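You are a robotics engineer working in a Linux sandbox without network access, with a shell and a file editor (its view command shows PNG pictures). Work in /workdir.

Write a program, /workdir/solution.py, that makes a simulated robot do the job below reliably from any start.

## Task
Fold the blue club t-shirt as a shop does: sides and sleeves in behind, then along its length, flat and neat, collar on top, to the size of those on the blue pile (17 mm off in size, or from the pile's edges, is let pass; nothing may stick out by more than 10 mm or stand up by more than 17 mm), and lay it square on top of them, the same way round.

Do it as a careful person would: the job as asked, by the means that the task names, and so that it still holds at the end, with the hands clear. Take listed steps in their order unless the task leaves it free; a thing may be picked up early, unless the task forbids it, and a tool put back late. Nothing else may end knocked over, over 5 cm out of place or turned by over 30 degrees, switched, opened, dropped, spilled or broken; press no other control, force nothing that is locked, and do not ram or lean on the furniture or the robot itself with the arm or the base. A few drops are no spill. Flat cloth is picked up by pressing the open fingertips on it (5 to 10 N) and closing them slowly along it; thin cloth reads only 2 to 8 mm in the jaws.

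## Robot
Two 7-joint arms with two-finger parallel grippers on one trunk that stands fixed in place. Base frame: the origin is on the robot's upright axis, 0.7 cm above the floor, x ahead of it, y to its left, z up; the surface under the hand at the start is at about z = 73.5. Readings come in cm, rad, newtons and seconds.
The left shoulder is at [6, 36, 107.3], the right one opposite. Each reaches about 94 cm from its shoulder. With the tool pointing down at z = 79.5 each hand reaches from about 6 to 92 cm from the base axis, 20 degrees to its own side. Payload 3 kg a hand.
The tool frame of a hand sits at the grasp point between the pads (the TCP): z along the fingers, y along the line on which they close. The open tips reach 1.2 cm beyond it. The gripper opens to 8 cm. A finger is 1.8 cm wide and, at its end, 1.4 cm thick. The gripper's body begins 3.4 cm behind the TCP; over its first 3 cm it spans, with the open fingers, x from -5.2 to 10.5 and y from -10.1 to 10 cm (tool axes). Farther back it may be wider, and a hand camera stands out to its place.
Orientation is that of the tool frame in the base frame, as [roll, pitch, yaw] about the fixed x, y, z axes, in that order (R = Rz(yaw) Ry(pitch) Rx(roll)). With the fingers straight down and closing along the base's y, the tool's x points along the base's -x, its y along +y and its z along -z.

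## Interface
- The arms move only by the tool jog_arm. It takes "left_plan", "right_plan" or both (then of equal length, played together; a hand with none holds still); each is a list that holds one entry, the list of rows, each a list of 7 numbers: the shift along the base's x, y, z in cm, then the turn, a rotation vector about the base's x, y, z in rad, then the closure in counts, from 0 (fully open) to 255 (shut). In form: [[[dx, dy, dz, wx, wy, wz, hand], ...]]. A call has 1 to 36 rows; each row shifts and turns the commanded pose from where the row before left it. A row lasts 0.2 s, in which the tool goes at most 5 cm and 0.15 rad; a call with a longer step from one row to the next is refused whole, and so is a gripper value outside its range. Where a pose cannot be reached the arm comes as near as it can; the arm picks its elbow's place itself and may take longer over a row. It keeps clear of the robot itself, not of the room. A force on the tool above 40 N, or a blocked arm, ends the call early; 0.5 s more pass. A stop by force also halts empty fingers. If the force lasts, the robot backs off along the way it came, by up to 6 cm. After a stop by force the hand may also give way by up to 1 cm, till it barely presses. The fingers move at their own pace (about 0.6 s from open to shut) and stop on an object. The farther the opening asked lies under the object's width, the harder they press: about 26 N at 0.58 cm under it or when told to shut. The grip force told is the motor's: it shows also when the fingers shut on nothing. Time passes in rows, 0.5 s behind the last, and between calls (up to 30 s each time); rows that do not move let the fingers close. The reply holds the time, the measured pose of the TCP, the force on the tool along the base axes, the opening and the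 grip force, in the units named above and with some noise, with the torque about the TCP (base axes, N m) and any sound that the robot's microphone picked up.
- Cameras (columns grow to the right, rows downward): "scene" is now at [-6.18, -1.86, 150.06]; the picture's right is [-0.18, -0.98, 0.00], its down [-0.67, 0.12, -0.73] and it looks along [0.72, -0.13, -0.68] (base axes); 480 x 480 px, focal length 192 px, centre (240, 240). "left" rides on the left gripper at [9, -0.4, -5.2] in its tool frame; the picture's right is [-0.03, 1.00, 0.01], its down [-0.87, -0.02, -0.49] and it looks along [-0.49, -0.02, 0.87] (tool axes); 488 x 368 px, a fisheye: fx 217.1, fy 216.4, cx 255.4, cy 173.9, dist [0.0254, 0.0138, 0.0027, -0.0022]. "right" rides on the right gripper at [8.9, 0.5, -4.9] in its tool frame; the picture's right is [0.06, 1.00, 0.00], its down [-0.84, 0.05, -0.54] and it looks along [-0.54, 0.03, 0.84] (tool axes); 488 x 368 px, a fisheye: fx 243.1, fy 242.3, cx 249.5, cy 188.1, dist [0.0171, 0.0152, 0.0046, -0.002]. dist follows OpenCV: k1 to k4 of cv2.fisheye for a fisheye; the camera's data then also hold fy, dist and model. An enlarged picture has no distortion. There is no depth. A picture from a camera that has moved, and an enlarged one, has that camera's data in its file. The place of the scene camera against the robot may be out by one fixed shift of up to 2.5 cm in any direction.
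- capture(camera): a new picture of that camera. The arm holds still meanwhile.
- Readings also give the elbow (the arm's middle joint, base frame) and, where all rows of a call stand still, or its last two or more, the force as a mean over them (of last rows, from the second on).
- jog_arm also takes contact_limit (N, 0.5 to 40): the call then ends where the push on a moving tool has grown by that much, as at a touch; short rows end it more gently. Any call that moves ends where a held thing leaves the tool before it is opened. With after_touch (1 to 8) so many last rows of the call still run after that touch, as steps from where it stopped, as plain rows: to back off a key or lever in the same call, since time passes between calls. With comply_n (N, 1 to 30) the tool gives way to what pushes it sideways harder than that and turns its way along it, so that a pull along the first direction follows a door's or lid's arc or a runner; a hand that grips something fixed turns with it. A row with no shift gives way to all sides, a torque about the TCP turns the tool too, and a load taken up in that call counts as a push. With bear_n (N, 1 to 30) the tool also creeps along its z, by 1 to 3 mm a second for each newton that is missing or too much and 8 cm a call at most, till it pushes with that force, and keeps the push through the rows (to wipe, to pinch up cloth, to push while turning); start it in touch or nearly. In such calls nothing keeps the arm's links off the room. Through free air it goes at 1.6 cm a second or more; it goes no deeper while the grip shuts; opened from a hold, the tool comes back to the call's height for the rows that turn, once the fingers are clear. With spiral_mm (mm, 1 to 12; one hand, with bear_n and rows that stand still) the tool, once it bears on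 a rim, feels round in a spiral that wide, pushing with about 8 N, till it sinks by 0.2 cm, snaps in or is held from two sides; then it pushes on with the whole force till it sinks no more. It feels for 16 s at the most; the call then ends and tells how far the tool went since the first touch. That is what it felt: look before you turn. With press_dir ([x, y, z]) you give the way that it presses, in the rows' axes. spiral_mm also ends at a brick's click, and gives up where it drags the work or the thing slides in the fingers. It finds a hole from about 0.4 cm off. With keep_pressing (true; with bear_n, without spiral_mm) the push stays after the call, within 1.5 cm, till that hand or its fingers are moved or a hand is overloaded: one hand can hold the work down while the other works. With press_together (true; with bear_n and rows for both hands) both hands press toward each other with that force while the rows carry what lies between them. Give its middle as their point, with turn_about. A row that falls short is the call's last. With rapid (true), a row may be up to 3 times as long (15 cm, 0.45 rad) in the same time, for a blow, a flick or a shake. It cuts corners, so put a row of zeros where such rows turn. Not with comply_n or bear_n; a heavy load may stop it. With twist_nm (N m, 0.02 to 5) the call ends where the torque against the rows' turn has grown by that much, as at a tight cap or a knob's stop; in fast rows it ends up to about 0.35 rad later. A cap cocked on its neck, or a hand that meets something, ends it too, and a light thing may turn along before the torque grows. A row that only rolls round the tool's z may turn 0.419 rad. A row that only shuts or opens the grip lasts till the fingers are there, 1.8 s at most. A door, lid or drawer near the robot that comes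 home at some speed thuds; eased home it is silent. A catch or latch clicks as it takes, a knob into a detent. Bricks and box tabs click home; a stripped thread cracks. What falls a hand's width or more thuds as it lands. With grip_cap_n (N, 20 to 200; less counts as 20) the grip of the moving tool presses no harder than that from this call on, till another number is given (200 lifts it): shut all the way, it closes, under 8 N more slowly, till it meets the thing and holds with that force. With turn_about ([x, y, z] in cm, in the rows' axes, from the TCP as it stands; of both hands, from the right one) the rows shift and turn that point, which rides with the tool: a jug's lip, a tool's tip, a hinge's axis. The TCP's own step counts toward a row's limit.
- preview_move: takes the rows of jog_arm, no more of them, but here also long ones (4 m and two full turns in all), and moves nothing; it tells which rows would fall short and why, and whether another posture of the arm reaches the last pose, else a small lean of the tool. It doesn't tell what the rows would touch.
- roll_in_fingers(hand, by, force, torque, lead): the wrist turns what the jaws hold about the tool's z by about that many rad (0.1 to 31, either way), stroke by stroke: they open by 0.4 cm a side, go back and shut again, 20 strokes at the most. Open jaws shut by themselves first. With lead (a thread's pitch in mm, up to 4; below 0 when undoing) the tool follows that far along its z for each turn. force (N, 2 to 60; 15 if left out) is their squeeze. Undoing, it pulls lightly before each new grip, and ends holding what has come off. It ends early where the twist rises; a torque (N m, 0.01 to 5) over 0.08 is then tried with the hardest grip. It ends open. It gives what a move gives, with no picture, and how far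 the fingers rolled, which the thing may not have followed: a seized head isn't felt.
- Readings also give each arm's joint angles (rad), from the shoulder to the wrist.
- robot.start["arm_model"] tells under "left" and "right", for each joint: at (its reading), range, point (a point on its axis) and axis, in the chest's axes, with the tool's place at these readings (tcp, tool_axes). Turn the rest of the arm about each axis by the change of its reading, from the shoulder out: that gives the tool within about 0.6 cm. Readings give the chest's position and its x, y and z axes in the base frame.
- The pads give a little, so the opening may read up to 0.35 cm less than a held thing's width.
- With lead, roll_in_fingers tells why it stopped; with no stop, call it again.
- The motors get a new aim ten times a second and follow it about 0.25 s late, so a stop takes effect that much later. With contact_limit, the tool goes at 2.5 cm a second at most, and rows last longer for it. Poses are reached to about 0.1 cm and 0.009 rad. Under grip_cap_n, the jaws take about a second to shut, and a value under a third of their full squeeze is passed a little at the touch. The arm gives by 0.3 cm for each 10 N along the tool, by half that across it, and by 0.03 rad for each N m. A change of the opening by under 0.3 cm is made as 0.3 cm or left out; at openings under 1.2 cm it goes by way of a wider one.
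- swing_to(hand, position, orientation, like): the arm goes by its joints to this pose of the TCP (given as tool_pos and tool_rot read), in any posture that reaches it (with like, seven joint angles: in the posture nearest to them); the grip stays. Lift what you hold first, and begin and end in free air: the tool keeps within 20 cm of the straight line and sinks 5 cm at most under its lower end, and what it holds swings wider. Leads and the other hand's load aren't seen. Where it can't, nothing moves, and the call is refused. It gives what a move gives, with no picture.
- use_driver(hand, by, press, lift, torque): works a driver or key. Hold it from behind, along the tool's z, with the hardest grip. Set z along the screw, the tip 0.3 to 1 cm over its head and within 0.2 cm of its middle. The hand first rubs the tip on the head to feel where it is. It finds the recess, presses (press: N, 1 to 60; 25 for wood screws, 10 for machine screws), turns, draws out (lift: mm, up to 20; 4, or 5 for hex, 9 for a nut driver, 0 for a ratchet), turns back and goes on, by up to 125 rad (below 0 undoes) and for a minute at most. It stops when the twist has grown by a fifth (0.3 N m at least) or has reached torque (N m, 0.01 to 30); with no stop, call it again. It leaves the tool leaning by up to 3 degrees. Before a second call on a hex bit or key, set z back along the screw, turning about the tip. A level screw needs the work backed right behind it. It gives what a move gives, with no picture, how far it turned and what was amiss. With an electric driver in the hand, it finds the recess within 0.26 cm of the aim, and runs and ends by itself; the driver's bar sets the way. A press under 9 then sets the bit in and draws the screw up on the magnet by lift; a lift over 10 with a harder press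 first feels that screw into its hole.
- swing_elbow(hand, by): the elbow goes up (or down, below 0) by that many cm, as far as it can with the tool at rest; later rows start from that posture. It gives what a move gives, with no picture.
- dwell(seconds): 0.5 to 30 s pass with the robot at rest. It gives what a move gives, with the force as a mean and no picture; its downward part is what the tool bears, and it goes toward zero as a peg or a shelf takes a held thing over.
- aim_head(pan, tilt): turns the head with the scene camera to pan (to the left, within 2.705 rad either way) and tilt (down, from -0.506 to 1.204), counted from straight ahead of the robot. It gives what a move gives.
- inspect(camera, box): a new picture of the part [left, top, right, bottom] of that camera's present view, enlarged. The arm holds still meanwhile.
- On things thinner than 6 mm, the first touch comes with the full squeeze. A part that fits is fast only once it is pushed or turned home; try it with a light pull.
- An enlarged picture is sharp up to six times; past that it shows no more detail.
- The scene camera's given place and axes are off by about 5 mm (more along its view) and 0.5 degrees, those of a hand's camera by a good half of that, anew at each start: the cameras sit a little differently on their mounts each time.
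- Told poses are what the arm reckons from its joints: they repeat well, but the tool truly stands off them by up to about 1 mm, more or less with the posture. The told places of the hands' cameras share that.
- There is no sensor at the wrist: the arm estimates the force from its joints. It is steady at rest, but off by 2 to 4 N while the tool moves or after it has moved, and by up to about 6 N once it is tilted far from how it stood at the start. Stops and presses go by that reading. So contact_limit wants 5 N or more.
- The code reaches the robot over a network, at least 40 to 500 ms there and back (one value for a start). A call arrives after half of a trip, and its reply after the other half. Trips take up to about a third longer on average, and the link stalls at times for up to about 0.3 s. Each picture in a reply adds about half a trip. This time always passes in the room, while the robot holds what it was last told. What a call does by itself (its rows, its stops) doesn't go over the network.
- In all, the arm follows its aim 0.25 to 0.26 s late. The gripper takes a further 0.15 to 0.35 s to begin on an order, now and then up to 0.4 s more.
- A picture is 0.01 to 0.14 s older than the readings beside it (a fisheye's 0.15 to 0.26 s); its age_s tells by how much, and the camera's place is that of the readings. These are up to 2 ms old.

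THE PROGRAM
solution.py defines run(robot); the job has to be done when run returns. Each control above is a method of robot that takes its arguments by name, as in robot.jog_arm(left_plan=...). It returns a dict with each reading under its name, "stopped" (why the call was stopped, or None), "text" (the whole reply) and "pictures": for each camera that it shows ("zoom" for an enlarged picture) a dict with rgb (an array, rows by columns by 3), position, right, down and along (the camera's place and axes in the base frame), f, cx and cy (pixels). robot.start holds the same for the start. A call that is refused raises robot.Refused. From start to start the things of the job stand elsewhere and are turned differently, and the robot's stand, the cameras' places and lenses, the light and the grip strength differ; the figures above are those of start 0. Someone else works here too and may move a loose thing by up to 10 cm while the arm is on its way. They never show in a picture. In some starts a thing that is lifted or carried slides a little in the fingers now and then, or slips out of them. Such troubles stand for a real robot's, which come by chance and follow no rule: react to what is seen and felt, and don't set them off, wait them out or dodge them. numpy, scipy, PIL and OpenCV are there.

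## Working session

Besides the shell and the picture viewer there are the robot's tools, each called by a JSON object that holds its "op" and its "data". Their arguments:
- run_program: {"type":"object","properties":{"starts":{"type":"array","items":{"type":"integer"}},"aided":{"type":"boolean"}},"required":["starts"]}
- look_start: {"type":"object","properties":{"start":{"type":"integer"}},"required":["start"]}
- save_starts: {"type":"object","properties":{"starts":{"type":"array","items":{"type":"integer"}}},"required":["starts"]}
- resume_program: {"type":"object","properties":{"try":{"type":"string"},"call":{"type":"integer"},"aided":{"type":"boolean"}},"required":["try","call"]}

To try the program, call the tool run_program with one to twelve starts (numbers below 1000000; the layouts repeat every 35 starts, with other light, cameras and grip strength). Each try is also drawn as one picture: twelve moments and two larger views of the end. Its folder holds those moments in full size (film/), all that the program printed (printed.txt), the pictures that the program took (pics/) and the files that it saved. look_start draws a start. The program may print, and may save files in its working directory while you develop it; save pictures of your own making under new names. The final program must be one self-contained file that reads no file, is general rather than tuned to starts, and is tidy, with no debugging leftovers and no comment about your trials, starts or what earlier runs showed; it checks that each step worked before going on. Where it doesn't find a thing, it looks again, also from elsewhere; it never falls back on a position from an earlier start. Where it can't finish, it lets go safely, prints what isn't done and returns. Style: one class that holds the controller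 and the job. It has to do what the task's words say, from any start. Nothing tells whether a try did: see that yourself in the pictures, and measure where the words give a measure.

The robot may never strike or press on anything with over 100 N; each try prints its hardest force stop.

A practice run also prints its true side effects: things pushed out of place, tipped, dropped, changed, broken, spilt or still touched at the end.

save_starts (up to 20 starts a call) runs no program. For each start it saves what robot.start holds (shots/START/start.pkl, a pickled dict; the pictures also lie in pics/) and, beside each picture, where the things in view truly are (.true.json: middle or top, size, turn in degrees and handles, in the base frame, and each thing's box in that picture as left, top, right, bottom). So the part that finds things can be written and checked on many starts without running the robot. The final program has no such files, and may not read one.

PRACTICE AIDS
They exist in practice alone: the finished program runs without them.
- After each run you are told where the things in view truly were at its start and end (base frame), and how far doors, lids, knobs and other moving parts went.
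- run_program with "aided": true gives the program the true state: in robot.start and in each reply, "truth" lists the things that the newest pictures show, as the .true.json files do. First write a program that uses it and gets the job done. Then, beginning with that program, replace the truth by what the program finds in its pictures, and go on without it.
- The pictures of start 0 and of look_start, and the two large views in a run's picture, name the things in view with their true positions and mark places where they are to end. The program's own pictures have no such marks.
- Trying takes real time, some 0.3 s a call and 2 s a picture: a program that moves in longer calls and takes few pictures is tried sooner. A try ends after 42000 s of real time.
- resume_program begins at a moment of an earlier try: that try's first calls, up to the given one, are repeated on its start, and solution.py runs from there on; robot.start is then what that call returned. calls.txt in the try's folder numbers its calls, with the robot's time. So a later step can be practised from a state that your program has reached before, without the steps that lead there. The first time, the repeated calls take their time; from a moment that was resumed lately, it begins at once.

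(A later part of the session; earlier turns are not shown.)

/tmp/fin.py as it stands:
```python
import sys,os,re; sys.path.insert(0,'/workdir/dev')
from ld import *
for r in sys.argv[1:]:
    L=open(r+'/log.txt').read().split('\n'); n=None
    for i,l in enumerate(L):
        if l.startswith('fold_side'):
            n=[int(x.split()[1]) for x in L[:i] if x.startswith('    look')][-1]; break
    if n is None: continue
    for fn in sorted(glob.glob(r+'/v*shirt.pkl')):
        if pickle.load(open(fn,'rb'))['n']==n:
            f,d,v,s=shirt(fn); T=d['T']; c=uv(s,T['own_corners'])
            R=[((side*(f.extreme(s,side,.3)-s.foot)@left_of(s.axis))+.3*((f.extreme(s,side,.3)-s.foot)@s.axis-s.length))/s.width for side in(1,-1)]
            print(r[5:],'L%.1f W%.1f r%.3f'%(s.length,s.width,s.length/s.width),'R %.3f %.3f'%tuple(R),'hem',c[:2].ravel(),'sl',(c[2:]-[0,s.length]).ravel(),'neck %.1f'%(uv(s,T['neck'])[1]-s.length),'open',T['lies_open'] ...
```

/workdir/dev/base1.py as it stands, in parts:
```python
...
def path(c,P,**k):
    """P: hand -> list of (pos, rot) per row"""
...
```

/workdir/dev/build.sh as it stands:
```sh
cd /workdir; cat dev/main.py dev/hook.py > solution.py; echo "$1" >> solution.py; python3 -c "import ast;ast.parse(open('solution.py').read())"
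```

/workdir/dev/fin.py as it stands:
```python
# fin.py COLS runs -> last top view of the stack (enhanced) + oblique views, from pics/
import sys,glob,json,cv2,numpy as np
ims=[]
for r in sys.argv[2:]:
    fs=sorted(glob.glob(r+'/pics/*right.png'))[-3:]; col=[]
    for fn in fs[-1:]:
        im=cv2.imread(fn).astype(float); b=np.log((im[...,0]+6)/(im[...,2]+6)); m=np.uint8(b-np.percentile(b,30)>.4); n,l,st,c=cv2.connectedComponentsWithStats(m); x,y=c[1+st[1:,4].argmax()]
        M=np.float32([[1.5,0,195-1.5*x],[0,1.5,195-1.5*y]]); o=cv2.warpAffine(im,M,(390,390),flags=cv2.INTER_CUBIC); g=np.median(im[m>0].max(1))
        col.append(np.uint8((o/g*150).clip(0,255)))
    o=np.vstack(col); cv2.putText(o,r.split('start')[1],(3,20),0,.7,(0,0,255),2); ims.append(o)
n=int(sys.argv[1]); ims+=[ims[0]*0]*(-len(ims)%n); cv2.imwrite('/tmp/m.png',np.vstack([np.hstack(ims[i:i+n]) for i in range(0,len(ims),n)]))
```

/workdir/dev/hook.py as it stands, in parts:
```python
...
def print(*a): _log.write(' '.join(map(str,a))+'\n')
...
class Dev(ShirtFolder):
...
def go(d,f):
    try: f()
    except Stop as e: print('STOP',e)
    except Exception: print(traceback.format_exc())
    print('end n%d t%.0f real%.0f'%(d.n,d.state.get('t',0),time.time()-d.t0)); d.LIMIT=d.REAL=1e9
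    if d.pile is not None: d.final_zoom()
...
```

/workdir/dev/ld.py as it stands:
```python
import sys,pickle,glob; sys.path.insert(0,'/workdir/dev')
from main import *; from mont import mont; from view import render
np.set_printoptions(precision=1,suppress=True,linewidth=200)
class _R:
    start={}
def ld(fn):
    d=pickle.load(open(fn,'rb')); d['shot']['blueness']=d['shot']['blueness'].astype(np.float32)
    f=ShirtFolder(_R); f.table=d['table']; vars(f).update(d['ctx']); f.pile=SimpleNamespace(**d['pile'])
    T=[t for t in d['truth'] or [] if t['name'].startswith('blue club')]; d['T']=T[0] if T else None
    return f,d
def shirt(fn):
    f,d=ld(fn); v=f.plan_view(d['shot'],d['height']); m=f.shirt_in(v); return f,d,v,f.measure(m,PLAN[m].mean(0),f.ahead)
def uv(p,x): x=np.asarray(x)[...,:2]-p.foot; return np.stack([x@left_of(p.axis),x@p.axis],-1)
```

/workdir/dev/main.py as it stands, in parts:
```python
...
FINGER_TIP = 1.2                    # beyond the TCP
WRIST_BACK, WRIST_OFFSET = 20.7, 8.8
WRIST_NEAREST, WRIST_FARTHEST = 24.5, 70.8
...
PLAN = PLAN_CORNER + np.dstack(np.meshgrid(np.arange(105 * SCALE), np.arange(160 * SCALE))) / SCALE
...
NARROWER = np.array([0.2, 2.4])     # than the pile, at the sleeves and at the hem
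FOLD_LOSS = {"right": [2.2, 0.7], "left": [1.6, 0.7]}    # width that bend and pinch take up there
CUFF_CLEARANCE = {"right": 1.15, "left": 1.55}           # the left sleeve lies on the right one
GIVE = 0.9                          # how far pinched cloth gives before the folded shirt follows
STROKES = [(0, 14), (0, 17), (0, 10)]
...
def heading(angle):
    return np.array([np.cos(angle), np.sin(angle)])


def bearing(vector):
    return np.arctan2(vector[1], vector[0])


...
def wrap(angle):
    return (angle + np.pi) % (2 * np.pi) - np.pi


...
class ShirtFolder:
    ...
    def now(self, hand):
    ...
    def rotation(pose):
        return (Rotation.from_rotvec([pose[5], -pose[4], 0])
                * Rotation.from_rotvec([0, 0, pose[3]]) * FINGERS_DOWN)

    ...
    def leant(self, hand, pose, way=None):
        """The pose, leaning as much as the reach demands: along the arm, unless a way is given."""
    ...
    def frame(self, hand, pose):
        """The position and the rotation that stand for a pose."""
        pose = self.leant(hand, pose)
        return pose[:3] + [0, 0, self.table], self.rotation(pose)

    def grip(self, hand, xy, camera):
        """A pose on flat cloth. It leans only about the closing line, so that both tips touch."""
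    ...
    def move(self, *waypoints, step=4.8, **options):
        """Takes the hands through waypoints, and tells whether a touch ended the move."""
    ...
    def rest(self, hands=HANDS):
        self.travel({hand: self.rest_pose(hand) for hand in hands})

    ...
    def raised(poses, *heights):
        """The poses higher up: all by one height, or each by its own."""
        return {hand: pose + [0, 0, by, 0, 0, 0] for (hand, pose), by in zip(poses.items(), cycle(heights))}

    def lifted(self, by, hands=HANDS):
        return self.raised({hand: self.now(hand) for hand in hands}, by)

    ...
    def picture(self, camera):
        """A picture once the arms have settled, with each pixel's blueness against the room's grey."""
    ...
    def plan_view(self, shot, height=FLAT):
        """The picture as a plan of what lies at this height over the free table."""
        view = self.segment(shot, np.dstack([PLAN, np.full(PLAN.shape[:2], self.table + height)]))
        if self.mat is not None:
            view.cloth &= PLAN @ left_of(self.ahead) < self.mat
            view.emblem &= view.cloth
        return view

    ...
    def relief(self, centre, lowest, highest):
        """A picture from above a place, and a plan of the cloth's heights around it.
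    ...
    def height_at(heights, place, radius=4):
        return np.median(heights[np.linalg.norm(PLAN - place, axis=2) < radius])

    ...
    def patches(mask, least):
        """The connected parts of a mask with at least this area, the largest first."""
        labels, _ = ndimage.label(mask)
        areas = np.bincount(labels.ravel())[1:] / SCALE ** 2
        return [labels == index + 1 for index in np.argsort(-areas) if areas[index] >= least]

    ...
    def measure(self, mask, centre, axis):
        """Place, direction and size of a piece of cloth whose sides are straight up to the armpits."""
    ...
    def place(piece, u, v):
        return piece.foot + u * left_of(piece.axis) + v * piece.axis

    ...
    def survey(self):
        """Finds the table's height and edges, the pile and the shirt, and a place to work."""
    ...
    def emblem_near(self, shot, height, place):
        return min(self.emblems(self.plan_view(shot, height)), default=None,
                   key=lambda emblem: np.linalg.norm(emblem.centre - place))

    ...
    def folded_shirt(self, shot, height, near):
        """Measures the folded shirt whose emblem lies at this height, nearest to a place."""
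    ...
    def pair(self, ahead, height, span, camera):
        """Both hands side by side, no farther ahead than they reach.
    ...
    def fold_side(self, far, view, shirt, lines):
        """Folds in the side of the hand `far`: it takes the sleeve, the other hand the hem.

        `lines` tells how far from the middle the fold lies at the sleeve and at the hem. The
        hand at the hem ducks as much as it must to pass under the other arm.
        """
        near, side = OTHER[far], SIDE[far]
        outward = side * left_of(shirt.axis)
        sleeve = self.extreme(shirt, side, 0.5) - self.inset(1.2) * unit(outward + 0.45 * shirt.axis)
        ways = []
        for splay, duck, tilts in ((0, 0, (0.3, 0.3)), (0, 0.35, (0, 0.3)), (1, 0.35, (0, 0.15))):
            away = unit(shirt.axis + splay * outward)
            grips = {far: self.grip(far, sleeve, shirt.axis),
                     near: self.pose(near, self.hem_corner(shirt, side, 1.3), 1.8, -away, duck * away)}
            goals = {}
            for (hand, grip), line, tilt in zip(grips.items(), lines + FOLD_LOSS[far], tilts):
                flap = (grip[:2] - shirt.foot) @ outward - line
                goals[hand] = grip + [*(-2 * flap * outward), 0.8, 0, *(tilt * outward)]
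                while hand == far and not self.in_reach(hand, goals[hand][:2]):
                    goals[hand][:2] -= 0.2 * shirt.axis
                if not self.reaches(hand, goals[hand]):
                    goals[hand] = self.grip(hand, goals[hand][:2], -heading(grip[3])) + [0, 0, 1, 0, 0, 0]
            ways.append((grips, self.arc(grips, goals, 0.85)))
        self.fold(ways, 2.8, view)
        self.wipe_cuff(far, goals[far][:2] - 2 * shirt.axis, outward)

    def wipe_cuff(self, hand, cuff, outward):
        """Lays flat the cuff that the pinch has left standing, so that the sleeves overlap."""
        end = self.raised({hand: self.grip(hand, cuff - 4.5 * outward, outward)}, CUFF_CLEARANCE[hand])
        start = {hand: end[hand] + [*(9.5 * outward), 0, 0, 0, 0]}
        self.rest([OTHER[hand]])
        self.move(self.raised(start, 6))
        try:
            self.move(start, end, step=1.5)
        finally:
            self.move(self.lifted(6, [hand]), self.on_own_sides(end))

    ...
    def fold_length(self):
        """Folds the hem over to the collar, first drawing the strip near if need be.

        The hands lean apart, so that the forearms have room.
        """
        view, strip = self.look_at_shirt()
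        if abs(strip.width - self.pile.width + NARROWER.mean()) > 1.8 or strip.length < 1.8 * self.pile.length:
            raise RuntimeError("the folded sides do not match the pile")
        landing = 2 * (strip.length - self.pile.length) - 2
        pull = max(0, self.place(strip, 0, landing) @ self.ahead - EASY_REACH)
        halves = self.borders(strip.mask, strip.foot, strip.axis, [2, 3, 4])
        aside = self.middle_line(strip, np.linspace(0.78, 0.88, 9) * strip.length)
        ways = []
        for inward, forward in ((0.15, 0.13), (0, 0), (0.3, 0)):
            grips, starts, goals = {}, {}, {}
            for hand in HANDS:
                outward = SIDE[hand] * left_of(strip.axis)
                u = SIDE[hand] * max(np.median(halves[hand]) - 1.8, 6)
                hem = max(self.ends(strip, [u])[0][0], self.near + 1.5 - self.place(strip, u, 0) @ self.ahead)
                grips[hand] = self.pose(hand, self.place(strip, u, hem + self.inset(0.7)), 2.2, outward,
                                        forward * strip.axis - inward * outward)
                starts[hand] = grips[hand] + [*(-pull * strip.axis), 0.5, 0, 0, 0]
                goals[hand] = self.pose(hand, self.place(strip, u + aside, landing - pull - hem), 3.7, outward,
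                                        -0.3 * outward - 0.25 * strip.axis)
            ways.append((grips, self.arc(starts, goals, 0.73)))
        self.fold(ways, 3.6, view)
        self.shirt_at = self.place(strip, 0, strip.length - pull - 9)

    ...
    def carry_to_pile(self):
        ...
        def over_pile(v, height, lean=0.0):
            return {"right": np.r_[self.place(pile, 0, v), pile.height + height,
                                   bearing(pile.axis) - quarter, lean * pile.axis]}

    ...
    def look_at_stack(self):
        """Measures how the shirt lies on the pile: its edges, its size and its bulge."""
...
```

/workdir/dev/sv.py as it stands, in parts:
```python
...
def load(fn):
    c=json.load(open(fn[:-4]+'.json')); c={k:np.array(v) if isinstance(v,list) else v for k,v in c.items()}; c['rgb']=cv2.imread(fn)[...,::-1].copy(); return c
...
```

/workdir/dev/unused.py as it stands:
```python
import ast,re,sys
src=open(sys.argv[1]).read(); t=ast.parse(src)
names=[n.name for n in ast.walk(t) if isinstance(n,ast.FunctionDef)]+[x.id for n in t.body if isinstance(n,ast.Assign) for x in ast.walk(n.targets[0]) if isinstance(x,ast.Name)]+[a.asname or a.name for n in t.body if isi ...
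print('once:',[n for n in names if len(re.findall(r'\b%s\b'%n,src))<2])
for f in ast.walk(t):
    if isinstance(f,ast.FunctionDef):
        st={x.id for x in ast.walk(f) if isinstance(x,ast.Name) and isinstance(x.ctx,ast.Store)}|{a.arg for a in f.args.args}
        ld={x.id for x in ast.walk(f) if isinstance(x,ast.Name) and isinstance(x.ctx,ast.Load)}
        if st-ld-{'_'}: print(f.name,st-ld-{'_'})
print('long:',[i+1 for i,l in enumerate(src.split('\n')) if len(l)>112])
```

{"op": "run_program", "data": {"starts": [209,210,211,212,213,237]}}

```text
start 209: the program ran to its end; ended at 610 s after 274 calls; force stops 0; side effects: none; picture: runs/070_start209/film.png
truly, at the start (base frame, cm): blue club t-shirt middle [72.1, 6.8, 76.4], its own corners (two of the hem, then the upper outer ends) [[73.8, 5.8, 73.9], [71.5, 12.1, 74.0], [70.0, 16.0, 74.4], [77.3, -1.6, 73.9]], the middle of its top edge [74.2, 18.1, 74.0], 24% lying open; blue washer tub middle [38.8, 43.2, 75.8], turned -72.0 degrees; red spare spool middle [49.8, 44.3, 75.7], turned -98.0 degrees; pink leader spool middle [55.0, 49.2, 75.7], turned -78.0 degrees; folded club t-shirt middle [73.1, -34.5, 76.8]; yellow grease jar middle [47.7, 53.7, 75.8], turned -45.0 degrees; folded club t-shirt middle [72.7, -35.3, 74.8]; orange bearing carton middle [36.7, 54.9, 75.9], turned -88.0 degrees
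truly, at the end (base frame, cm): blue club t-shirt middle [71.7, -34.6, 78.0], its own corners (two of the hem, then the upper outer ends) [[81.0, -30.2, 77.7], [83.4, -35.6, 77.9], [71.1, -30.8, 77.8], [76.3, -37.7, 78.1]], the middle of its top edge [83.1, -33.4, 77.5], 26% lying open; red spare spool middle [49.8, 44.3, 75.7], turned -98.0 degrees; pink leader spool middle [55.0, 49.2, 75.7], turned -78.0 degrees; folded club t-shirt middle [72.8, -34.6, 76.1]; green cleaner bottle middle [62.1, 55.6, 78.4], turned -86.0 degrees; folded club t-shirt middle [72.6, -35.3, 74.6]; purple wax stick middle [52.5, 57.3, 76.6], turned -80.0 degrees; yellow grease jar middle [47.7, 53.7, 75.8], turned -45.0 degrees; blue washer tub middle [38.8, 43.2, 75.8], turned -72.0 degrees; amber oil dropper middle [60.7, 62.4, 78.0], turned -102.0 degrees; white swab tube middle [70.4, 61.8, 77.4], turned -79.0 degrees; orange bearing carton middle [36.7, 54.9, 75.9], turned -88.0 degrees
The shirt lies folded on the pile.

start 210: the program ran to its end; ended at 562 s after 286 calls; force stops 0; side effects: none; picture: runs/070_start210/film.png
truly, at the start (base frame, cm): blue club t-shirt middle [64.9, -3.9, 76.1], its own corners (two of the hem, then the upper outer ends) [[66.6, -4.9, 73.6], [64.1, 1.3, 73.6], [62.5, 5.2, 74.0], [70.4, -12.2, 73.6]], the middle of its top edge [66.6, 7.4, 73.6], 24% lying open; red spare spool middle [56.7, 46.0, 75.4], turned -76.0 degrees; blue washer tub middle [45.9, 48.4, 75.5], turned -52.0 degrees; pink leader spool middle [64.5, 49.7, 75.4], turned -142.0 degrees; folded club t-shirt middle [67.0, -35.3, 76.5]; orange bearing carton middle [48.3, 54.2, 75.6], turned -121.0 degrees; folded club t-shirt middle [67.6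, -35.9, 74.5]; purple wax stick middle [63.4, 57.4, 76.3], turned -141.0 degrees; yellow grease jar middle [55.5, 59.2, 75.5], turned -88.0 degrees; amber oil dropper middle [69.9, 57.5, 77.7], turned -110.0 degrees; green cleaner bottle middle [81.6, 49.6, 78.1], turned -148.0 degrees; white swab tube middle [75.9, 58.5, 77.1], turned -51.0 degrees
truly, at the end (base frame, cm): blue club t-shirt middle [66.7, -37.2, 77.6], its own corners (two of the hem, then the upper outer ends) [[67.3, -27.8, 77.5], [70.3, -27.3, 77.5], [62.3, -36.0, 77.4], [71.3, -34.6, 78.1]], the middle of its top edge [68.9, -25.6, 77.5], 27% lying open; red spare spool middle [56.7, 46.0, 75.4], turned -76.0 degrees; folded club t-shirt middle [67.0, -35.5, 75.8]; pink leader spool middle [64.5, 49.7, 75.4], turned -142.0 degrees; folded club t-shirt middle [67.6, -35.9, 74.3]; blue washer tub middle [45.9, 48.4, 75.5], turned -52.0 degrees; purple wax stick middle [63.4, 57.4, 76.3], turned -141.0 degrees; orange bearing carton middle [48.3, 54.2, 75.6], turned -121.0 degrees; yellow grease jar middle [55.5, 59.2, 75.5], turned -88.0 degrees; amber oil dropper middle [69.9, 57.5, 77.7], turned -110.0 degrees; green cleaner bottle middle [81.6, 49.6, 78.1], turned -148.0 degrees; white swab tube middle [75.9, 58.5, 77.1], turned -51.0 degrees
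The shirt lies folded on the pile.

start 211: the program ran to its end; ended at 572 s after 291 calls; force stops 0; side effects: none; picture: runs/070_start211/film.png
truly, at the start (base frame, cm): blue club t-shirt middle [63.2, -6.4, 77.7], its own corners (two of the hem, then the upper outer ends) [[64.7, -7.5, 75.3], [62.8, -1.1, 75.3], [61.6, 2.9, 75.7], [67.8, -15.1, 75.2]], the middle of its top edge [65.9, 4.7, 75.3], 24% lying open; folded club t-shirt middle [47.5, -40.4, 78.1]; folded club t-shirt middle [46.7, -40.7, 76.1]; red spare spool middle [58.7, 40.7, 77.0], turned -98.0 degrees; pink leader spool middle [66.8, 40.9, 77.0], turned -50.0 degrees
truly, at the end (base frame, cm): blue club t-shirt middle [46.1, -40.1, 79.3], its own corners (two of the hem, then the upper outer ends) [[56.5, -43.0, 79.3], [53.6, -46.6, 79.4], [49.1, -36.6, 79.1], [46.0, -45.5, 79.4]], the middle of its top edge [56.4, -46.2, 79.5], 27% lying open; red spare spool middle [58.7, 40.7, 77.0], turned -98.0 degrees; pink leader spool middle [66.8, 40.9, 77.0], turned -50.0 degrees; folded club t-shirt middle [47.2, -40.2, 77.5]; blue washer tub middle [52.2, 46.8, 77.1], turned -73.0 degrees; amber oil dropper middle [68.1, 48.4, 79.3], turned -86.0 degrees; folded club t-shirt middle [46.6, -40.7, 75.9]; yellow grease jar middle [56.0, 51.8, 77.1], turned -139.0 degrees; purple wax stick middle [63.0, 54.4, 77.9], turned -60.0 degrees; green cleaner bottle middle [75.9, 47.2, 79.7], turned -130.0 degrees; orange bearing carton middle [50.2, 56.8, 77.2], turned -80.0 degrees; white swab tube middle [80.6, 53.7, 78.7], turned -40.0 degrees
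The shirt lies folded on the pile.

start 212: the program ran to its end; ended at 1511 s after 747 calls; force stops 1, the hardest at 61 N; side effects: none; picture: runs/070_start212/film.png
truly, at the start (base frame, cm): blue club t-shirt middle [74.8, -7.4, 75.8], its own corners (two of the hem, then the upper outer ends) [[76.5, -8.2, 73.3], [73.5, -2.3, 73.3], [71.5, 1.5, 73.7], [80.9, -15.2, 73.3]], the middle of its top edge [75.5, 4.0, 73.3], 24% lying open; blue washer tub middle [50.0, 39.2, 75.2], turned -37.0 degrees; pink leader spool middle [64.7, 36.6, 75.1], turned -119.0 degrees; folded club t-shirt middle [83.6, -38.5, 76.2]; orange bearing carton middle [43.1, 41.8, 75.3], turned -74.0 degrees; red spare spool middle [58.8, 41.6, 75.1], turned -89.0 degrees; folded club t-shirt middle [82.9, -38.9, 74.2]; purple wax stick middle [56.4, 48.9, 76.0], turned -42.0 degrees; green cleaner bottle middle [74.5, 39.9, 77.8], turned -65.0 degrees; yellow grease jar middle [49.7, 49.8, 75.2], turned -79.0 degrees
truly, at the end (base frame, cm): blue club t-shirt middle [82.0, -37.9, 77.3], its own corners (two of the hem, then the upper outer ends) [[92.2, -40.5, 76.5], [91.4, -43.3, 76.9], [85.8, -33.3, 77.1], [82.1, -41.7, 78.3]], the middle of its top edge [92.9, -42.8, 77.4], 25% lying open; pink leader spool middle [64.7, 36.6, 75.1], turned -119.0 degrees; red spare spool middle [58.8, 41.6, 75.1], turned -89.0 degrees; blue washer tub middle [50.0, 39.2, 75.2], turned -37.0 degrees; green cleaner bottle middle [74.5, 39.9, 77.8], turned -65.0 degrees; purple wax stick middle [56.4, 48.9, 76.0], turned -42.0 degrees; amber oil dropper middle [61.8, 52.2, 77.4], turned -55.0 degrees; orange bearing carton middle [43.1, 41.8, 75.3], turned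 -74.0 degrees; yellow grease jar middle [49.7, 49.8, 75.2], turned -79.0 degrees; white swab tube middle [68.3, 53.6, 76.8], turned -78.0 degrees; folded club t-shirt middle [83.3, -38.4, 75.5]; folded club t-shirt middle [82.8, -38.9, 74.0]
Trying again: the shirt does not lie flat and square on the pile.
Spreading goes on after a setback: no trailing corner was seen.
Spreading goes on after a setback: the arm was stopped: stopped in row 23 (right hand): the force on the tool passed its limit at 61 N (the readings are from after the stop); the commanded pose is now the measured one.
The shirt lies folded on the pile.

start 213: the program ran to its end; ended at 543 s after 283 calls; force stops 0; side effects: none; picture: runs/070_start213/film.png
truly, at the start (base frame, cm): blue club t-shirt middle [47.4, 0.6, 77.7], its own corners (two of the hem, then the upper outer ends) [[49.2, 0.3, 75.2], [44.8, 5.3, 75.2], [41.9, 8.4, 75.6], [55.3, -5.3, 75.2]], the middle of its top edge [45.0, 11.9, 75.2], 24% lying open; folded club t-shirt middle [49.3, -30.5, 78.1]; folded club t-shirt middle [48.9, -31.3, 76.1]; green cleaner bottle middle [55.8, 49.5, 79.7], turned -118.0 degrees; pink leader spool middle [48.0, 48.7, 77.0], turned -127.0 degrees
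truly, at the end (base frame, cm): blue club t-shirt middle [47.8, -30.8, 79.4], its own corners (two of the hem, then the upper outer ends) [[54.9, -21.3, 79.3], [55.8, -29.2, 79.0], [50.1, -24.9, 79.3], [51.1, -32.4, 80.0]], the middle of its top edge [59.7, -27.8, 79.3], 29% lying open; green cleaner bottle middle [55.8, 49.5, 79.7], turned -118.0 degrees; folded club t-shirt middle [49.1, -30.5, 77.5]; white swab tube middle [52.8, 57.5, 78.7], turned -120.0 degrees; pink leader spool middle [48.0, 48.7, 77.0], turned -127.0 degrees; folded club t-shirt middle [48.9, -31.3, 75.9]; amber oil dropper middle [47.3, 63.0, 79.3], turned -73.0 degrees; purple wax stick middle [40.5, 60.1, 77.9], turned -101.0 degrees; red spare spool middle [33.6, 47.4, 77.0], turned -41.0 degrees; yellow grease jar middle [33.9, 59.6, 77.1], turned -74.0 degrees; blue washer tub middle [30.3, 53.6, 77.1], turned -77.0 degrees; orange bearing carton middle [27.0, 60.7, 77.2], turned -101.0 degrees
The shirt lies folded on the pile.

start 237: the program ran to its end; ended at 430 s after 236 calls; force stops 0; side effects: none; picture: runs/070_start237/film.png
truly, at the start (base frame, cm): blue club t-shirt middle [54.8, 15.2, 75.9], its own corners (two of the hem, then the upper outer ends) [[56.6, 14.8, 73.5], [52.4, 19.9, 73.5], [49.7, 23.2, 73.9], [62.4, 8.9, 73.4]], the middle of its top edge [53.0, 26.5, 73.5], 24% lying open; pink leader spool middle [46.9, 53.1, 75.2], turned -106.0 degrees; green cleaner bottle middle [59.1, 59.5, 77.9], turned -21.0 degrees; red spare spool middle [38.0, 49.6, 75.2], turned -137.0 degrees; amber oil dropper middle [48.5, 61.7, 77.5], turned -86.0 degrees; blue washer tub middle [33.2, 56.5, 75.3], turned -53.0 degrees; purple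 wax stick middle [42.8, 65.3, 76.1], turned -100.0 degrees; white swab tube middle [58.0, 69.2, 76.9], turned -56.0 degrees; folded club t-shirt middle [69.2, -18.7, 76.3]
truly, at the end (base frame, cm): blue club t-shirt middle [67.6, -19.9, 77.6], its own corners (two of the hem, then the upper outer ends) [[74.2, -11.4, 77.6], [74.2, -15.7, 77.5], [66.4, -13.9, 77.8], [70.7, -20.7, 77.9]], the middle of its top edge [77.6, -13.3, 77.8], 28% lying open; green cleaner bottle middle [59.1, 59.5, 77.9], turned -21.0 degrees; amber oil dropper middle [48.5, 61.7, 77.5], turned -86.0 degrees; pink leader spool middle [46.9, 53.1, 75.2], turned -106.0 degrees; white swab tube middle [58.0, 69.2, 76.9], turned -56.0 degrees; folded club t-shirt middle [69.0, -18.9, 75.8]; purple wax stick middle [42.8, 65.3, 76.1], turned -100.0 degrees; folded club t-shirt middle [69.1, -19.5, 74.2]; red spare spool middle [38.0, 49.6, 75.2], turned -137.0 degrees; yellow grease jar middle [37.1, 65.3, 75.3], turned -95.0 degrees; blue washer tub middle [33.2, 56.5, 75.3], turned -53.0 degrees; orange bearing carton middle [29.2, 65.7, 75.4], turned -68.0 degrees
The shirt lies folded on the pile.
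```

```bash
cd /workdir; python3 dev/fin.py 3 runs/070_start*; cp /tmp/m.png /tmp/a.png; python3 - <<'E'
import cv2,glob,numpy as np
fs=sorted(glob.glob('runs/070_start212/pics/*.png'))
print(len(fs),' '.join(f.split('/')[-1][:5] for f in fs))
E
```

```text
114 000_l 000_r 000_s 004_r 007_l 009_s 020_r 023_r 027_r 030_r 034_r 037_r 042_r 052_l 066_r 073_l 089_r 093_l 107_r 112_l 123_r 128_r 137_r 142_l 153_r 157_r 166_r 171_r 178_r 182_r 185_r 188_r 191_r 195_r 200_r 217_r 222_l 242_r 245_r 250_l 261_r 264_r 268_r 275_r 301_r 304_r 307_r 314_r 317_r 320_r 332_l 346_r 349_r 353_r 360_l 371_r 374_r 380_l 394_r 397_r 402_l 416_l 426_r 429_r 435_l 449_r 454_l 461_r 472_r 477_l 491_r 496_l 507_r 512_l 526_r 529_l 541_r 545_l 556_r 560_r 568_r 572_l 583_r 587_r 595_r 599_r 606_r 609_r 612_r 615_r 618_r 622_r 628_r 643_r 648_l 667_r 670_r 675_l 686_r 689_r 692_r 699_r 724_r 727_r 730_r 752_r 755_r 758_r 776_r 779_r 782_r 801_r 804_r 807_r
```

View /tmp/a.png

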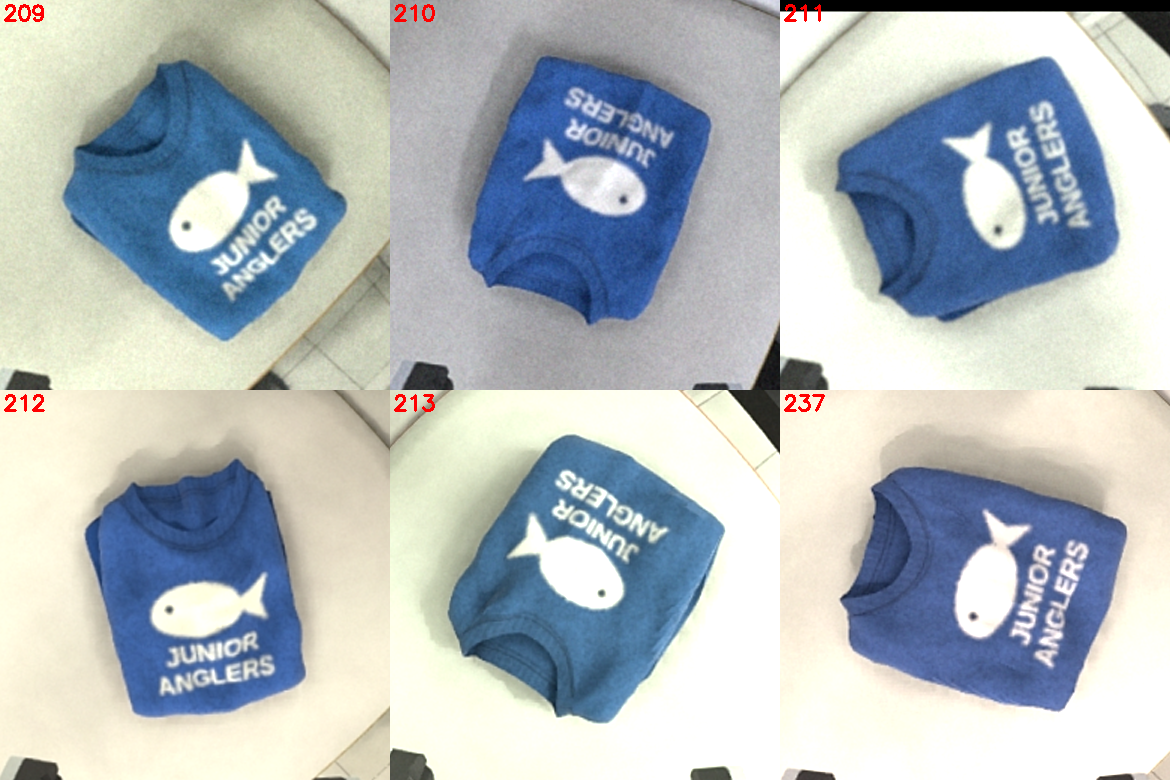

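```bash
cd /workdir && cat > dev/seq.py <<'E'
# seq.py run COLS numbers... -> /tmp/m.png
import cv2,glob,numpy as np,sys
ims=[]
for n in sys.argv[3:]:
    f=glob.glob('%s/pics/%03d_*.png'%(sys.argv[1],int(n)))[0]
    im=cv2.resize(cv2.imread(f),(320,240),interpolation=cv2.INTER_AREA); cv2.putText(im,f.split('/')[-1][:5],(3,20),0,.6,(0,0,255),2); ims.append(im)
n=int(sys.argv[2]); ims+=[ims[0]*0]*(-len(ims)%n)
cv2.imwrite('/tmp/m.png',np.vstack([np.hstack(ims[i:i+n]) for i in range(0,len(ims),n)]))
E
python3 dev/seq.py runs/070_start212 5 195 217 245 264 275 307 320 332 349 360 374 380 397 402 416 622 643 670 689 730; awk 'NR>=300 && NR<=400' runs/070_start212/calls.txt | awk '{printf "%s:%s:%s ",$1,$2,substr($4,1,3)}' | cut -c1-1500
```

```text
300:572.0:dwe 301:572.2:cap 302:573.5:jog 303:574.9:dwe 304:575.0:cap 305:576.1:jog 306:578.6:jog 307:580.0:dwe 308:580.1:cap 309:582.0:jog 310:583.7:jog 311:586.3:jog 312:590.0:jog 313:594.0:jog 314:595.4:dwe 315:595.6:cap 316:598.8:jog 317:600.5:jog 318:603.4:jog 319:610.9:jog 320:612.2:jog 321:613.2:jog 322:614.9:jog 323:616.7:jog 324:618.1:dwe 325:618.3:cap 326:619.9:jog 327:621.3:dwe 328:621.5:cap 329:623.6:pre 330:627.3:jog 331:629.8:jog 332:631.2:dwe 333:631.4:cap 334:633.2:jog 335:635.6:jog 336:641.3:jog 337:643.8:jog 338:649.7:jog 339:653.2:jog 340:659.0:jog 341:660.2:jog 342:661.3:jog 343:663.5:jog 344:665.2:jog 345:666.6:dwe 346:666.8:cap 347:668.3:jog 348:669.6:dwe 349:669.8:cap 350:672.0:pre 351:675.3:jog 352:677.9:jog 353:679.3:dwe 354:679.4:cap 355:681.4:jog 356:683.6:jog 357:689.3:jog 358:691.7:jog 359:695.0:jog 360:697.6:jog 361:703.2:jog 362:705.3:jog 363:706.4:jog 364:710.8:jog 365:714.1:jog 366:715.5:dwe 367:715.6:cap 368:718.5:jog 369:720.1:jog 370:721.4:jog 371:728.3:jog 372:729.6:jog 373:731.4:jog 374:733.9:jog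 375:735.7:jog 376:737.1:dwe 377:737.3:cap 378:738.7:jog 379:740.0:dwe 380:740.2:cap 381:742.4:pre 382:746.4:jog 383:748.6:jog 384:750.0:dwe 385:750.2:cap 386:752.0:jog 387:753.7:jog 388:759.4:jog 389:762.7:jog 390:766.7:jog 391:770.3:jog 392:776.1:jog 393:777.4:jog 394:778.6:jog 395:780.3:jog 396:782.0:jog 397:783.4:dwe 398:783.5:cap 399:787.3:jog 400:789.0:jog 
```

View /tmp/m.png

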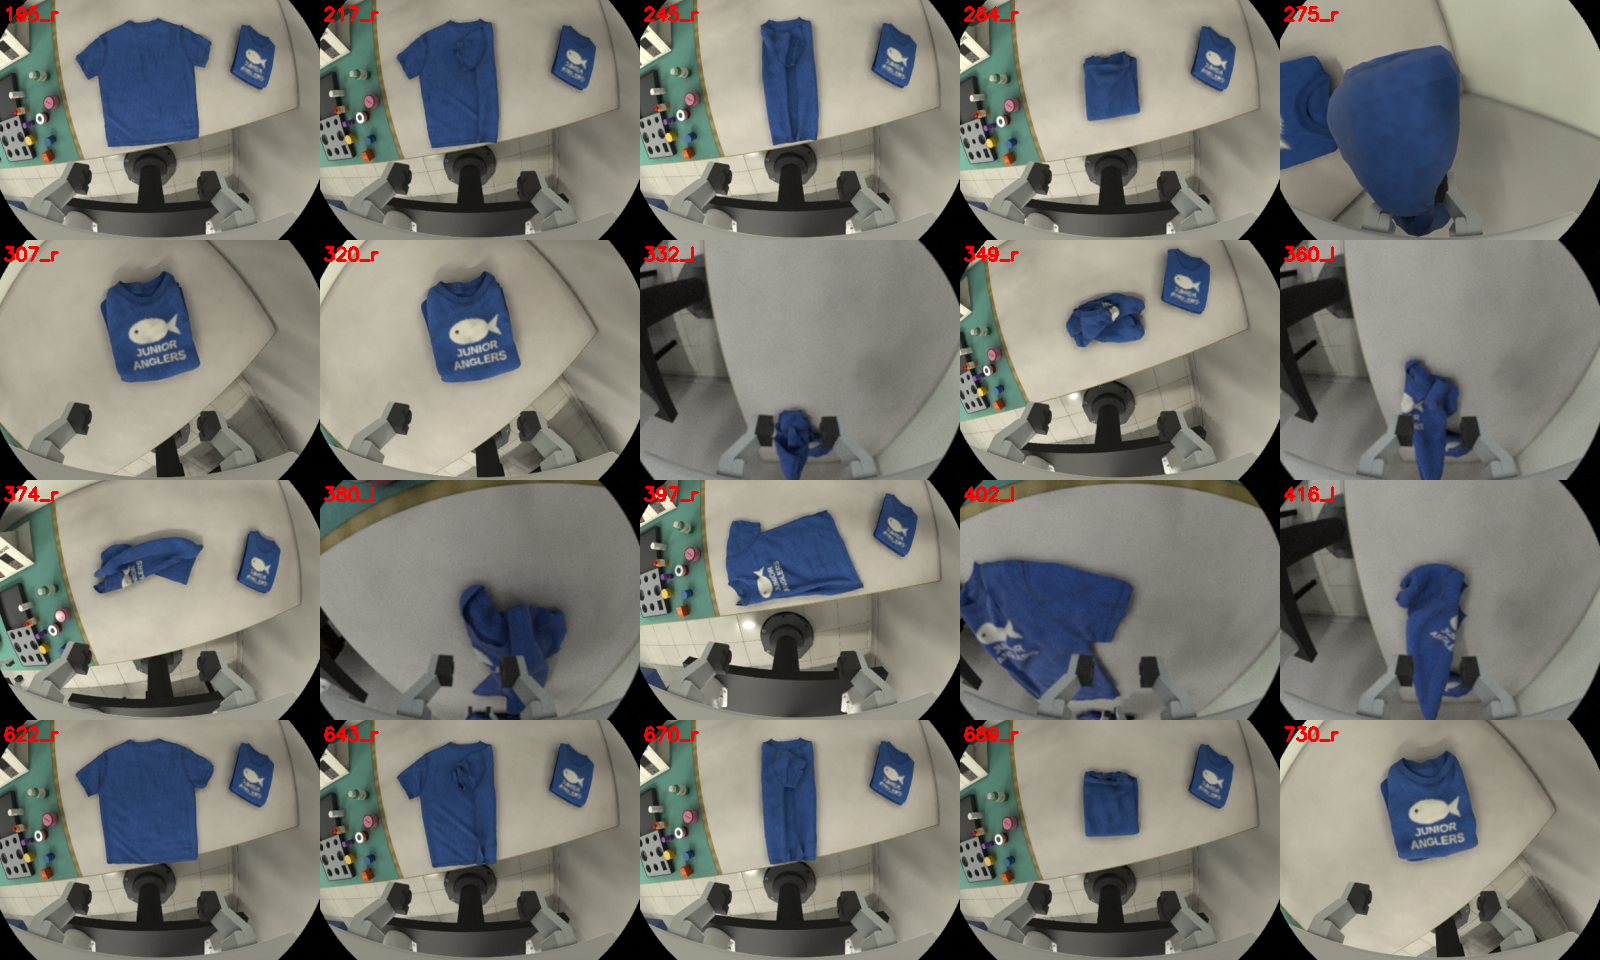

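```bash
cd /workdir && cat > dev/chk.py <<'E'
# chk.py run:tablez ... -> edges of the final stack from the pictures of a clean run
import sys,glob,json,cv2,numpy as np
sys.path.insert(0,'dev')
from main import *
from multiprocessing import Pool
np.set_printoptions(precision=1,suppress=True)
class Off(ShirtFolder):
    def __init__(s,table): s.table=table; s.mat=None; s.camera_shift=0; s.q=[]
    def call(s,name,**k):
        if name=='capture':
            fn=s.q.pop(0); j=json.load(open(fn[:-4]+'.json')); j=j.get('camera',j) if isinstance(j.get('camera'),dict) else j
            j={k:(np.array(v) if isinstance(v,list) else v) for k,v in j.items()}; j['rgb']=cv2.imread(fn)[...,::-1]
            return {'pictures':{'x':j}}
    def picture_from_above(s,*a,**k): return s.picture('x')
def one(a):
    r,t=a.split(':'); o=Off(float(t)); fs=sorted(glob.glob(r+'/pics/*right.png'))
    pos=np.array([json.load(open(f[:-4]+'.json'))['position'] for f in fs])
    last=pos[-3:]; i=next(i for i in range(len(fs)) if np.abs(pos[i:i+3]-last).max()<4.5)
    o.q=[fs[i+2]]; sh=o.picture('x'); e=o.emblem_near(sh,4,pos[-1][:2])
    o.q=fs[i:i+3]; sh,H=o.relief(e.centre,0,10); o.pile=o.folded_shirt(sh,o.height_at(H,e.centre),e.centre)
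    o.q=fs[-3:]; s=o.look_at_stack(); ov=np.array([e.overhangs for e in s.edges])
    return '%s pile %.1fx%.1f '%(r[-3:],o.pile.width,o.pile.length)+' '.join(n+'%+.1f%+.1f'%tuple(e.overhangs) for n,e in zip('LRFC',s.edges))+' size%s bulge %.1f thick %.1f turn %.0f'%((ov[::2]+ov[1::2]).mean(1),s.bulge,s.height-o.pile.height,np.degrees(wrap(bearing(s.emblem.axis)-bearing(o.pile.emblem.axis))))
if __name__=='__main__':
    with Pool(3) as P: print(*P.map(one,sys.argv[1:]),sep='\n')
E
cat runs/070_start212/pics/195_right.json | tr -d ' \n' | cut -c1-400; echo; R=runs/070_start; python3 dev/chk.py ${R}209:73.8 ${R}210:73.5 ${R}211:75.1 ${R}212:73.2 ${R}213:75.1 ${R}237:73.4
python3 - <<'E'
import sys; sys.path.insert(0,'dev')
from chk import *
o=Off(73.2); o.ahead=heading(np.radians(10)); o.origin=np.array([47.,3.])
B=np.array([[x,y,-3.4] for x in(-3,3) for y in(-10,10)])
for cam in (np.pi/2,0.35):
  for h,p in o.pair(39,2.6,33,cam).items():
    l=o.leant(h,p); print(round(cam,2),h,l,'body lowest %.1f'%(l[2]+o.rotation(l).apply(B)[:,2].min()))
for ns in((195,217,245),(622,643,670)):
    S=[]
    for n in ns:
        o.q=['runs/070_start212/pics/%d_right.png'%n]; v=o.plan_view(o.picture('x')); m=o.patches(v.cloth&(PLAN[...,1]<36),100)[0]; S.append(o.measure(m,PLAN[m].mean(0),o.ahead))
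    w=(18.2-NARROWER)/2; l0,l1,l2=map(o.side_lines,S)
    print('e1',l1['right']+l1['left'][1]-S[0].width/2-w,'strip',l2['left']+l2['right']-2*w,S[0].foot,np.degrees(bearing(S[0].axis)).round())
E
```

```text
{"position":[68.05,1.08,122.08],"right":[0.0122,-0.9984,0.0544],"down":[-0.9868,-0.0034,0.1618],"along":[-0.1614,-0.0556,-0.9853],"f":226.1,"cx":239.9,"cy":175.3,"fy":225.5,"dist":[0.0308,-0.0001,0.0084,-0.002],"model":"fisheye","age_s":0.178}

209 pile 18.2x21.8 L-0.3-1.3 R-0.4-0.2 F-0.0-0.1 C-0.5+0.0 size[-1.1 -0.3] bulge 0.6 thick 1.9 turn -4
210 pile 18.3x21.9 L-0.3-0.3 R-0.4+0.0 F+0.6+0.6 C-0.4-0.1 size[-0.6  0.4] bulge 0.8 thick 2.0 turn -2
211 pile 18.0x21.7 L+0.4-1.0 R+0.4+0.6 F+0.3-0.5 C+0.3+0.4 size[0.1 0.2] bulge 0.6 thick 1.9 turn -6
212 pile 18.2x21.9 L-0.5-1.4 R-0.9-1.3 F+0.4-0.1 C-0.6-0.8 size[-2.1 -0.6] bulge 0.7 thick 2.0 turn -7
213 pile 18.0x21.7 L-0.5-0.2 R+0.6+0.7 F+0.5+0.4 C+0.6+0.4 size[0.3 1. ] bulge 1.0 thick 2.0 turn -1
237 pile 18.1x21.7 L+0.1-0.8 R-0.0+0.2 F+1.1-0.0 C-0.4-0.3 size[-0.3  0.2] bulge 0.5 thick 2.3 turn -4
1.57 left [82.5 26.   2.6 -1.4  0.   0. ] body lowest 6.0
1.57 right [88.3 -6.5  2.6  1.7  0.6  0.2] body lowest -1.3
0.35 left [82.5 26.   2.6 -2.6  0.   0. ] body lowest 6.0
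0.35 right [88.3 -6.5  2.6  3.   0.6  0.2] body lowest 0.5
e1 [-0.4  0.3] strip [-1.2  0.5] [49.8 -0.4] 6.0
e1 [-0.9 -0.7] strip [-0.7  0.9] [48.9 -0.9] 5.0
```

```bash
cd /workdir && cat > /tmp/p.py <<'E'
exec(open('dev/p.py').read())
rep('''WRIST_BACK, WRIST_OFFSET =''','''BODY_CORNERS = [[x, y, -3.4] for x in (-3, 3) for y in (-10, 10)]    # of the gripper, in the tool's axes
WRIST_BACK, WRIST_OFFSET =''')
rep('''        """The position and the rotation that stand for a pose."""
        pose = self.leant(hand, pose)
        return pose[:3] + [0, 0, self.table], self.rotation(pose)
''','''        """The position and the rotation for a pose, with the gripper's body clear of the table."""
        rotation = self.rotation(self.leant(hand, pose))
        height = max(pose[2], 1 - rotation.apply(BODY_CORNERS)[:, 2].min())
        return np.r_[pose[:2], self.table + height], rotation
''')
rep('''{"right": [2.2, 0.7], "left": [1.6, 0.7]}''','''{"right": [2.3, 0.7], "left": [2.0, 0.7]}''')
rep('''GIVE = 0.9 ''','''TWIST = 0.04                        # by which the overlapping sleeves turn the hanging shirt
GIVE = 0.9 '''.replace('by which the overlapping sleeves turn the hanging shirt','of the folded shirt against the hand that lays it down'))
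rep('''                    goals[hand] = self.grip(hand, goals[hand][:2], -heading(grip[3])) + [0, 0, 1, 0, 0, 0]
''','''                    goals[hand] = self.grip(hand, goals[hand][:2] + 2 * tilt * outward, -heading(grip[3]))
                    goals[hand][2] += 1
''')
rep('''        end = self.raised({hand: self.grip(hand, cuff - 4.5 * outward, outward)}, CUFF_CLEARANCE[hand])
''','''        beyond = self.grip(hand, cuff - 4.5 * outward, outward)
        end = self.raised({hand: beyond}, CUFF_CLEARANCE[hand] + 0.5 * np.linalg.norm(beyond[4:]))
''')
rep('''        if abs(strip.width - self.pile.width + NARROWER.mean()) > 1.8 or strip.length''','''        if not -2.7 < strip.width - self.pile.width < 1.1 or strip.length''')
rep('''            return {"right": np.r_[self.place(pile, 0, v), pile.height + height,
                                   bearing(pile.axis) - quarter, lean * pile.axis]}''','''            return {"right": np.r_[self.place(pile, TWIST * (v - pile.length / 2), v), pile.height + height,
                                   bearing(pile.axis) + TWIST - quarter, lean * pile.axis]}''')
save()
E
python3 /tmp/p.py; python3 dev/unused.py dev/main.py; cat > /tmp/body.txt <<'E'
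def run(robot):
    d=Dev(robot)
    def f():
        d.survey(); d.rest()
        for cam in (np.pi/2,):
            d.move(d.pair(20,30,33,cam)); d.move(d.pair(33.5,8,33,cam))
            print('clamped',d.move(d.pair(39,2.6,33,cam),step=.4,contact_limit=8),d.now('right'),d.state['right_force'])
            d.move(d.pair(33.5,8,33,cam))
            BODY_CORNERS[:]=[[0,0,-3.4]]
            print('unclamped',d.move(d.pair(39,2.6,33,cam),step=.2,contact_limit=8),d.now('right'),d.state['right_force'])
            d.move(d.lifted(8))
    go(d,f)
E
sh dev/build.sh "$(cat /tmp/body.txt)"
```

```text
once: ['__init__']
long: []
```

{"op": "run_program", "data": {"starts": [212], "aided": true}}

```text
start 212: the program ran to its end; ended at 61 s after 34 calls; force stops 0; side effects: none; picture: runs/071_start212/film.png
truly, at the start (base frame, cm): blue club t-shirt middle [74.8, -7.4, 75.8], its own corners (two of the hem, then the upper outer ends) [[76.5, -8.2, 73.3], [73.5, -2.3, 73.3], [71.5, 1.5, 73.7], [80.9, -15.2, 73.3]], the middle of its top edge [75.5, 4.0, 73.3], 24% lying open; blue washer tub middle [50.0, 39.2, 75.2], turned -37.0 degrees; pink leader spool middle [64.7, 36.6, 75.1], turned -119.0 degrees; folded club t-shirt middle [83.6, -38.5, 76.2]; orange bearing carton middle [43.1, 41.8, 75.3], turned -74.0 degrees; red spare spool middle [58.8, 41.6, 75.1], turned -89.0 degrees; folded club t-shirt middle [82.9, -38.9, 74.2]; purple wax stick middle [56.4, 48.9, 76.0], turned -42.0 degrees; green cleaner bottle middle [74.5, 39.9, 77.8], turned -65.0 degrees; yellow grease jar middle [49.7, 49.8, 75.2], turned -79.0 degrees
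truly, at the end (base frame, cm): blue club t-shirt middle [74.9, -7.4, 75.6], its own corners (two of the hem, then the upper outer ends) [[76.5, -8.2, 73.3], [73.5, -2.3, 73.3], [71.5, 1.5, 73.7], [80.9, -15.2, 73.3]], the middle of its top edge [75.5, 4.0, 73.3], 24% lying open; green cleaner bottle middle [74.5, 39.9, 77.8], turned -65.0 degrees; pink leader spool middle [64.7, 36.6, 75.1], turned -119.0 degrees; folded club t-shirt middle [83.6, -38.5, 76.2]; folded club t-shirt middle [82.9, -38.9, 74.2]; red spare spool middle [58.8, 41.6, 75.1], turned -89.0 degrees; white swab tube middle [68.3, 53.6, 76.8], turned -78.0 degrees; blue washer tub middle [50.0, 39.2, 75.2], turned -37.0 degrees; amber oil dropper middle [61.8, 52.2, 77.4], turned -55.0 degrees; purple wax stick middle [56.4, 48.9, 76.0], turned -42.0 degrees
```

```bash
cd /workdir && grep -v truth runs/071_start212/log.txt | cut -c1-260
```

```text
survey n0 t0 real0
    relief 1  n25 mid 3.3 med 3.2 max 3.6 [3.9 1.9]
    table 73.26 yaw 12.2 near 46.9 mat 16.5 origin [50.2 -3.3] pile c[ 83.5 -38.2] a-16.2 L21.9 W18.1 h3.30 e[ 82.3 -37. ] ea28.0
clamped stopped in row 16 (right hand): the force on the tool changed by as much as was asked; the commanded pose now lies on the row's line, as far along as the tool got [ 89.4 -11.8   3.8   1.8   0.5   0.1] [1.3, 1.5, 1.2]
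unclamped stopped in row 28 (right hand): the force on the tool changed by as much as was asked; the commanded pose now lies on the row's line, as far along as the tool got [ 89.4 -11.8   3.8   1.8   0.5   0.2] [2.6, 1.2, 0.6]
end n32 t60 real90
```

```bash
cd /workdir && sed -i 's/d.survey(); d.rest()/d.survey(); d.rest(); d.set_opening(HANDS,0.3); d.stand(HANDS)/' /tmp/body.txt && sh dev/build.sh "$(cat /tmp/body.txt)"
```

```text
(no output)
```

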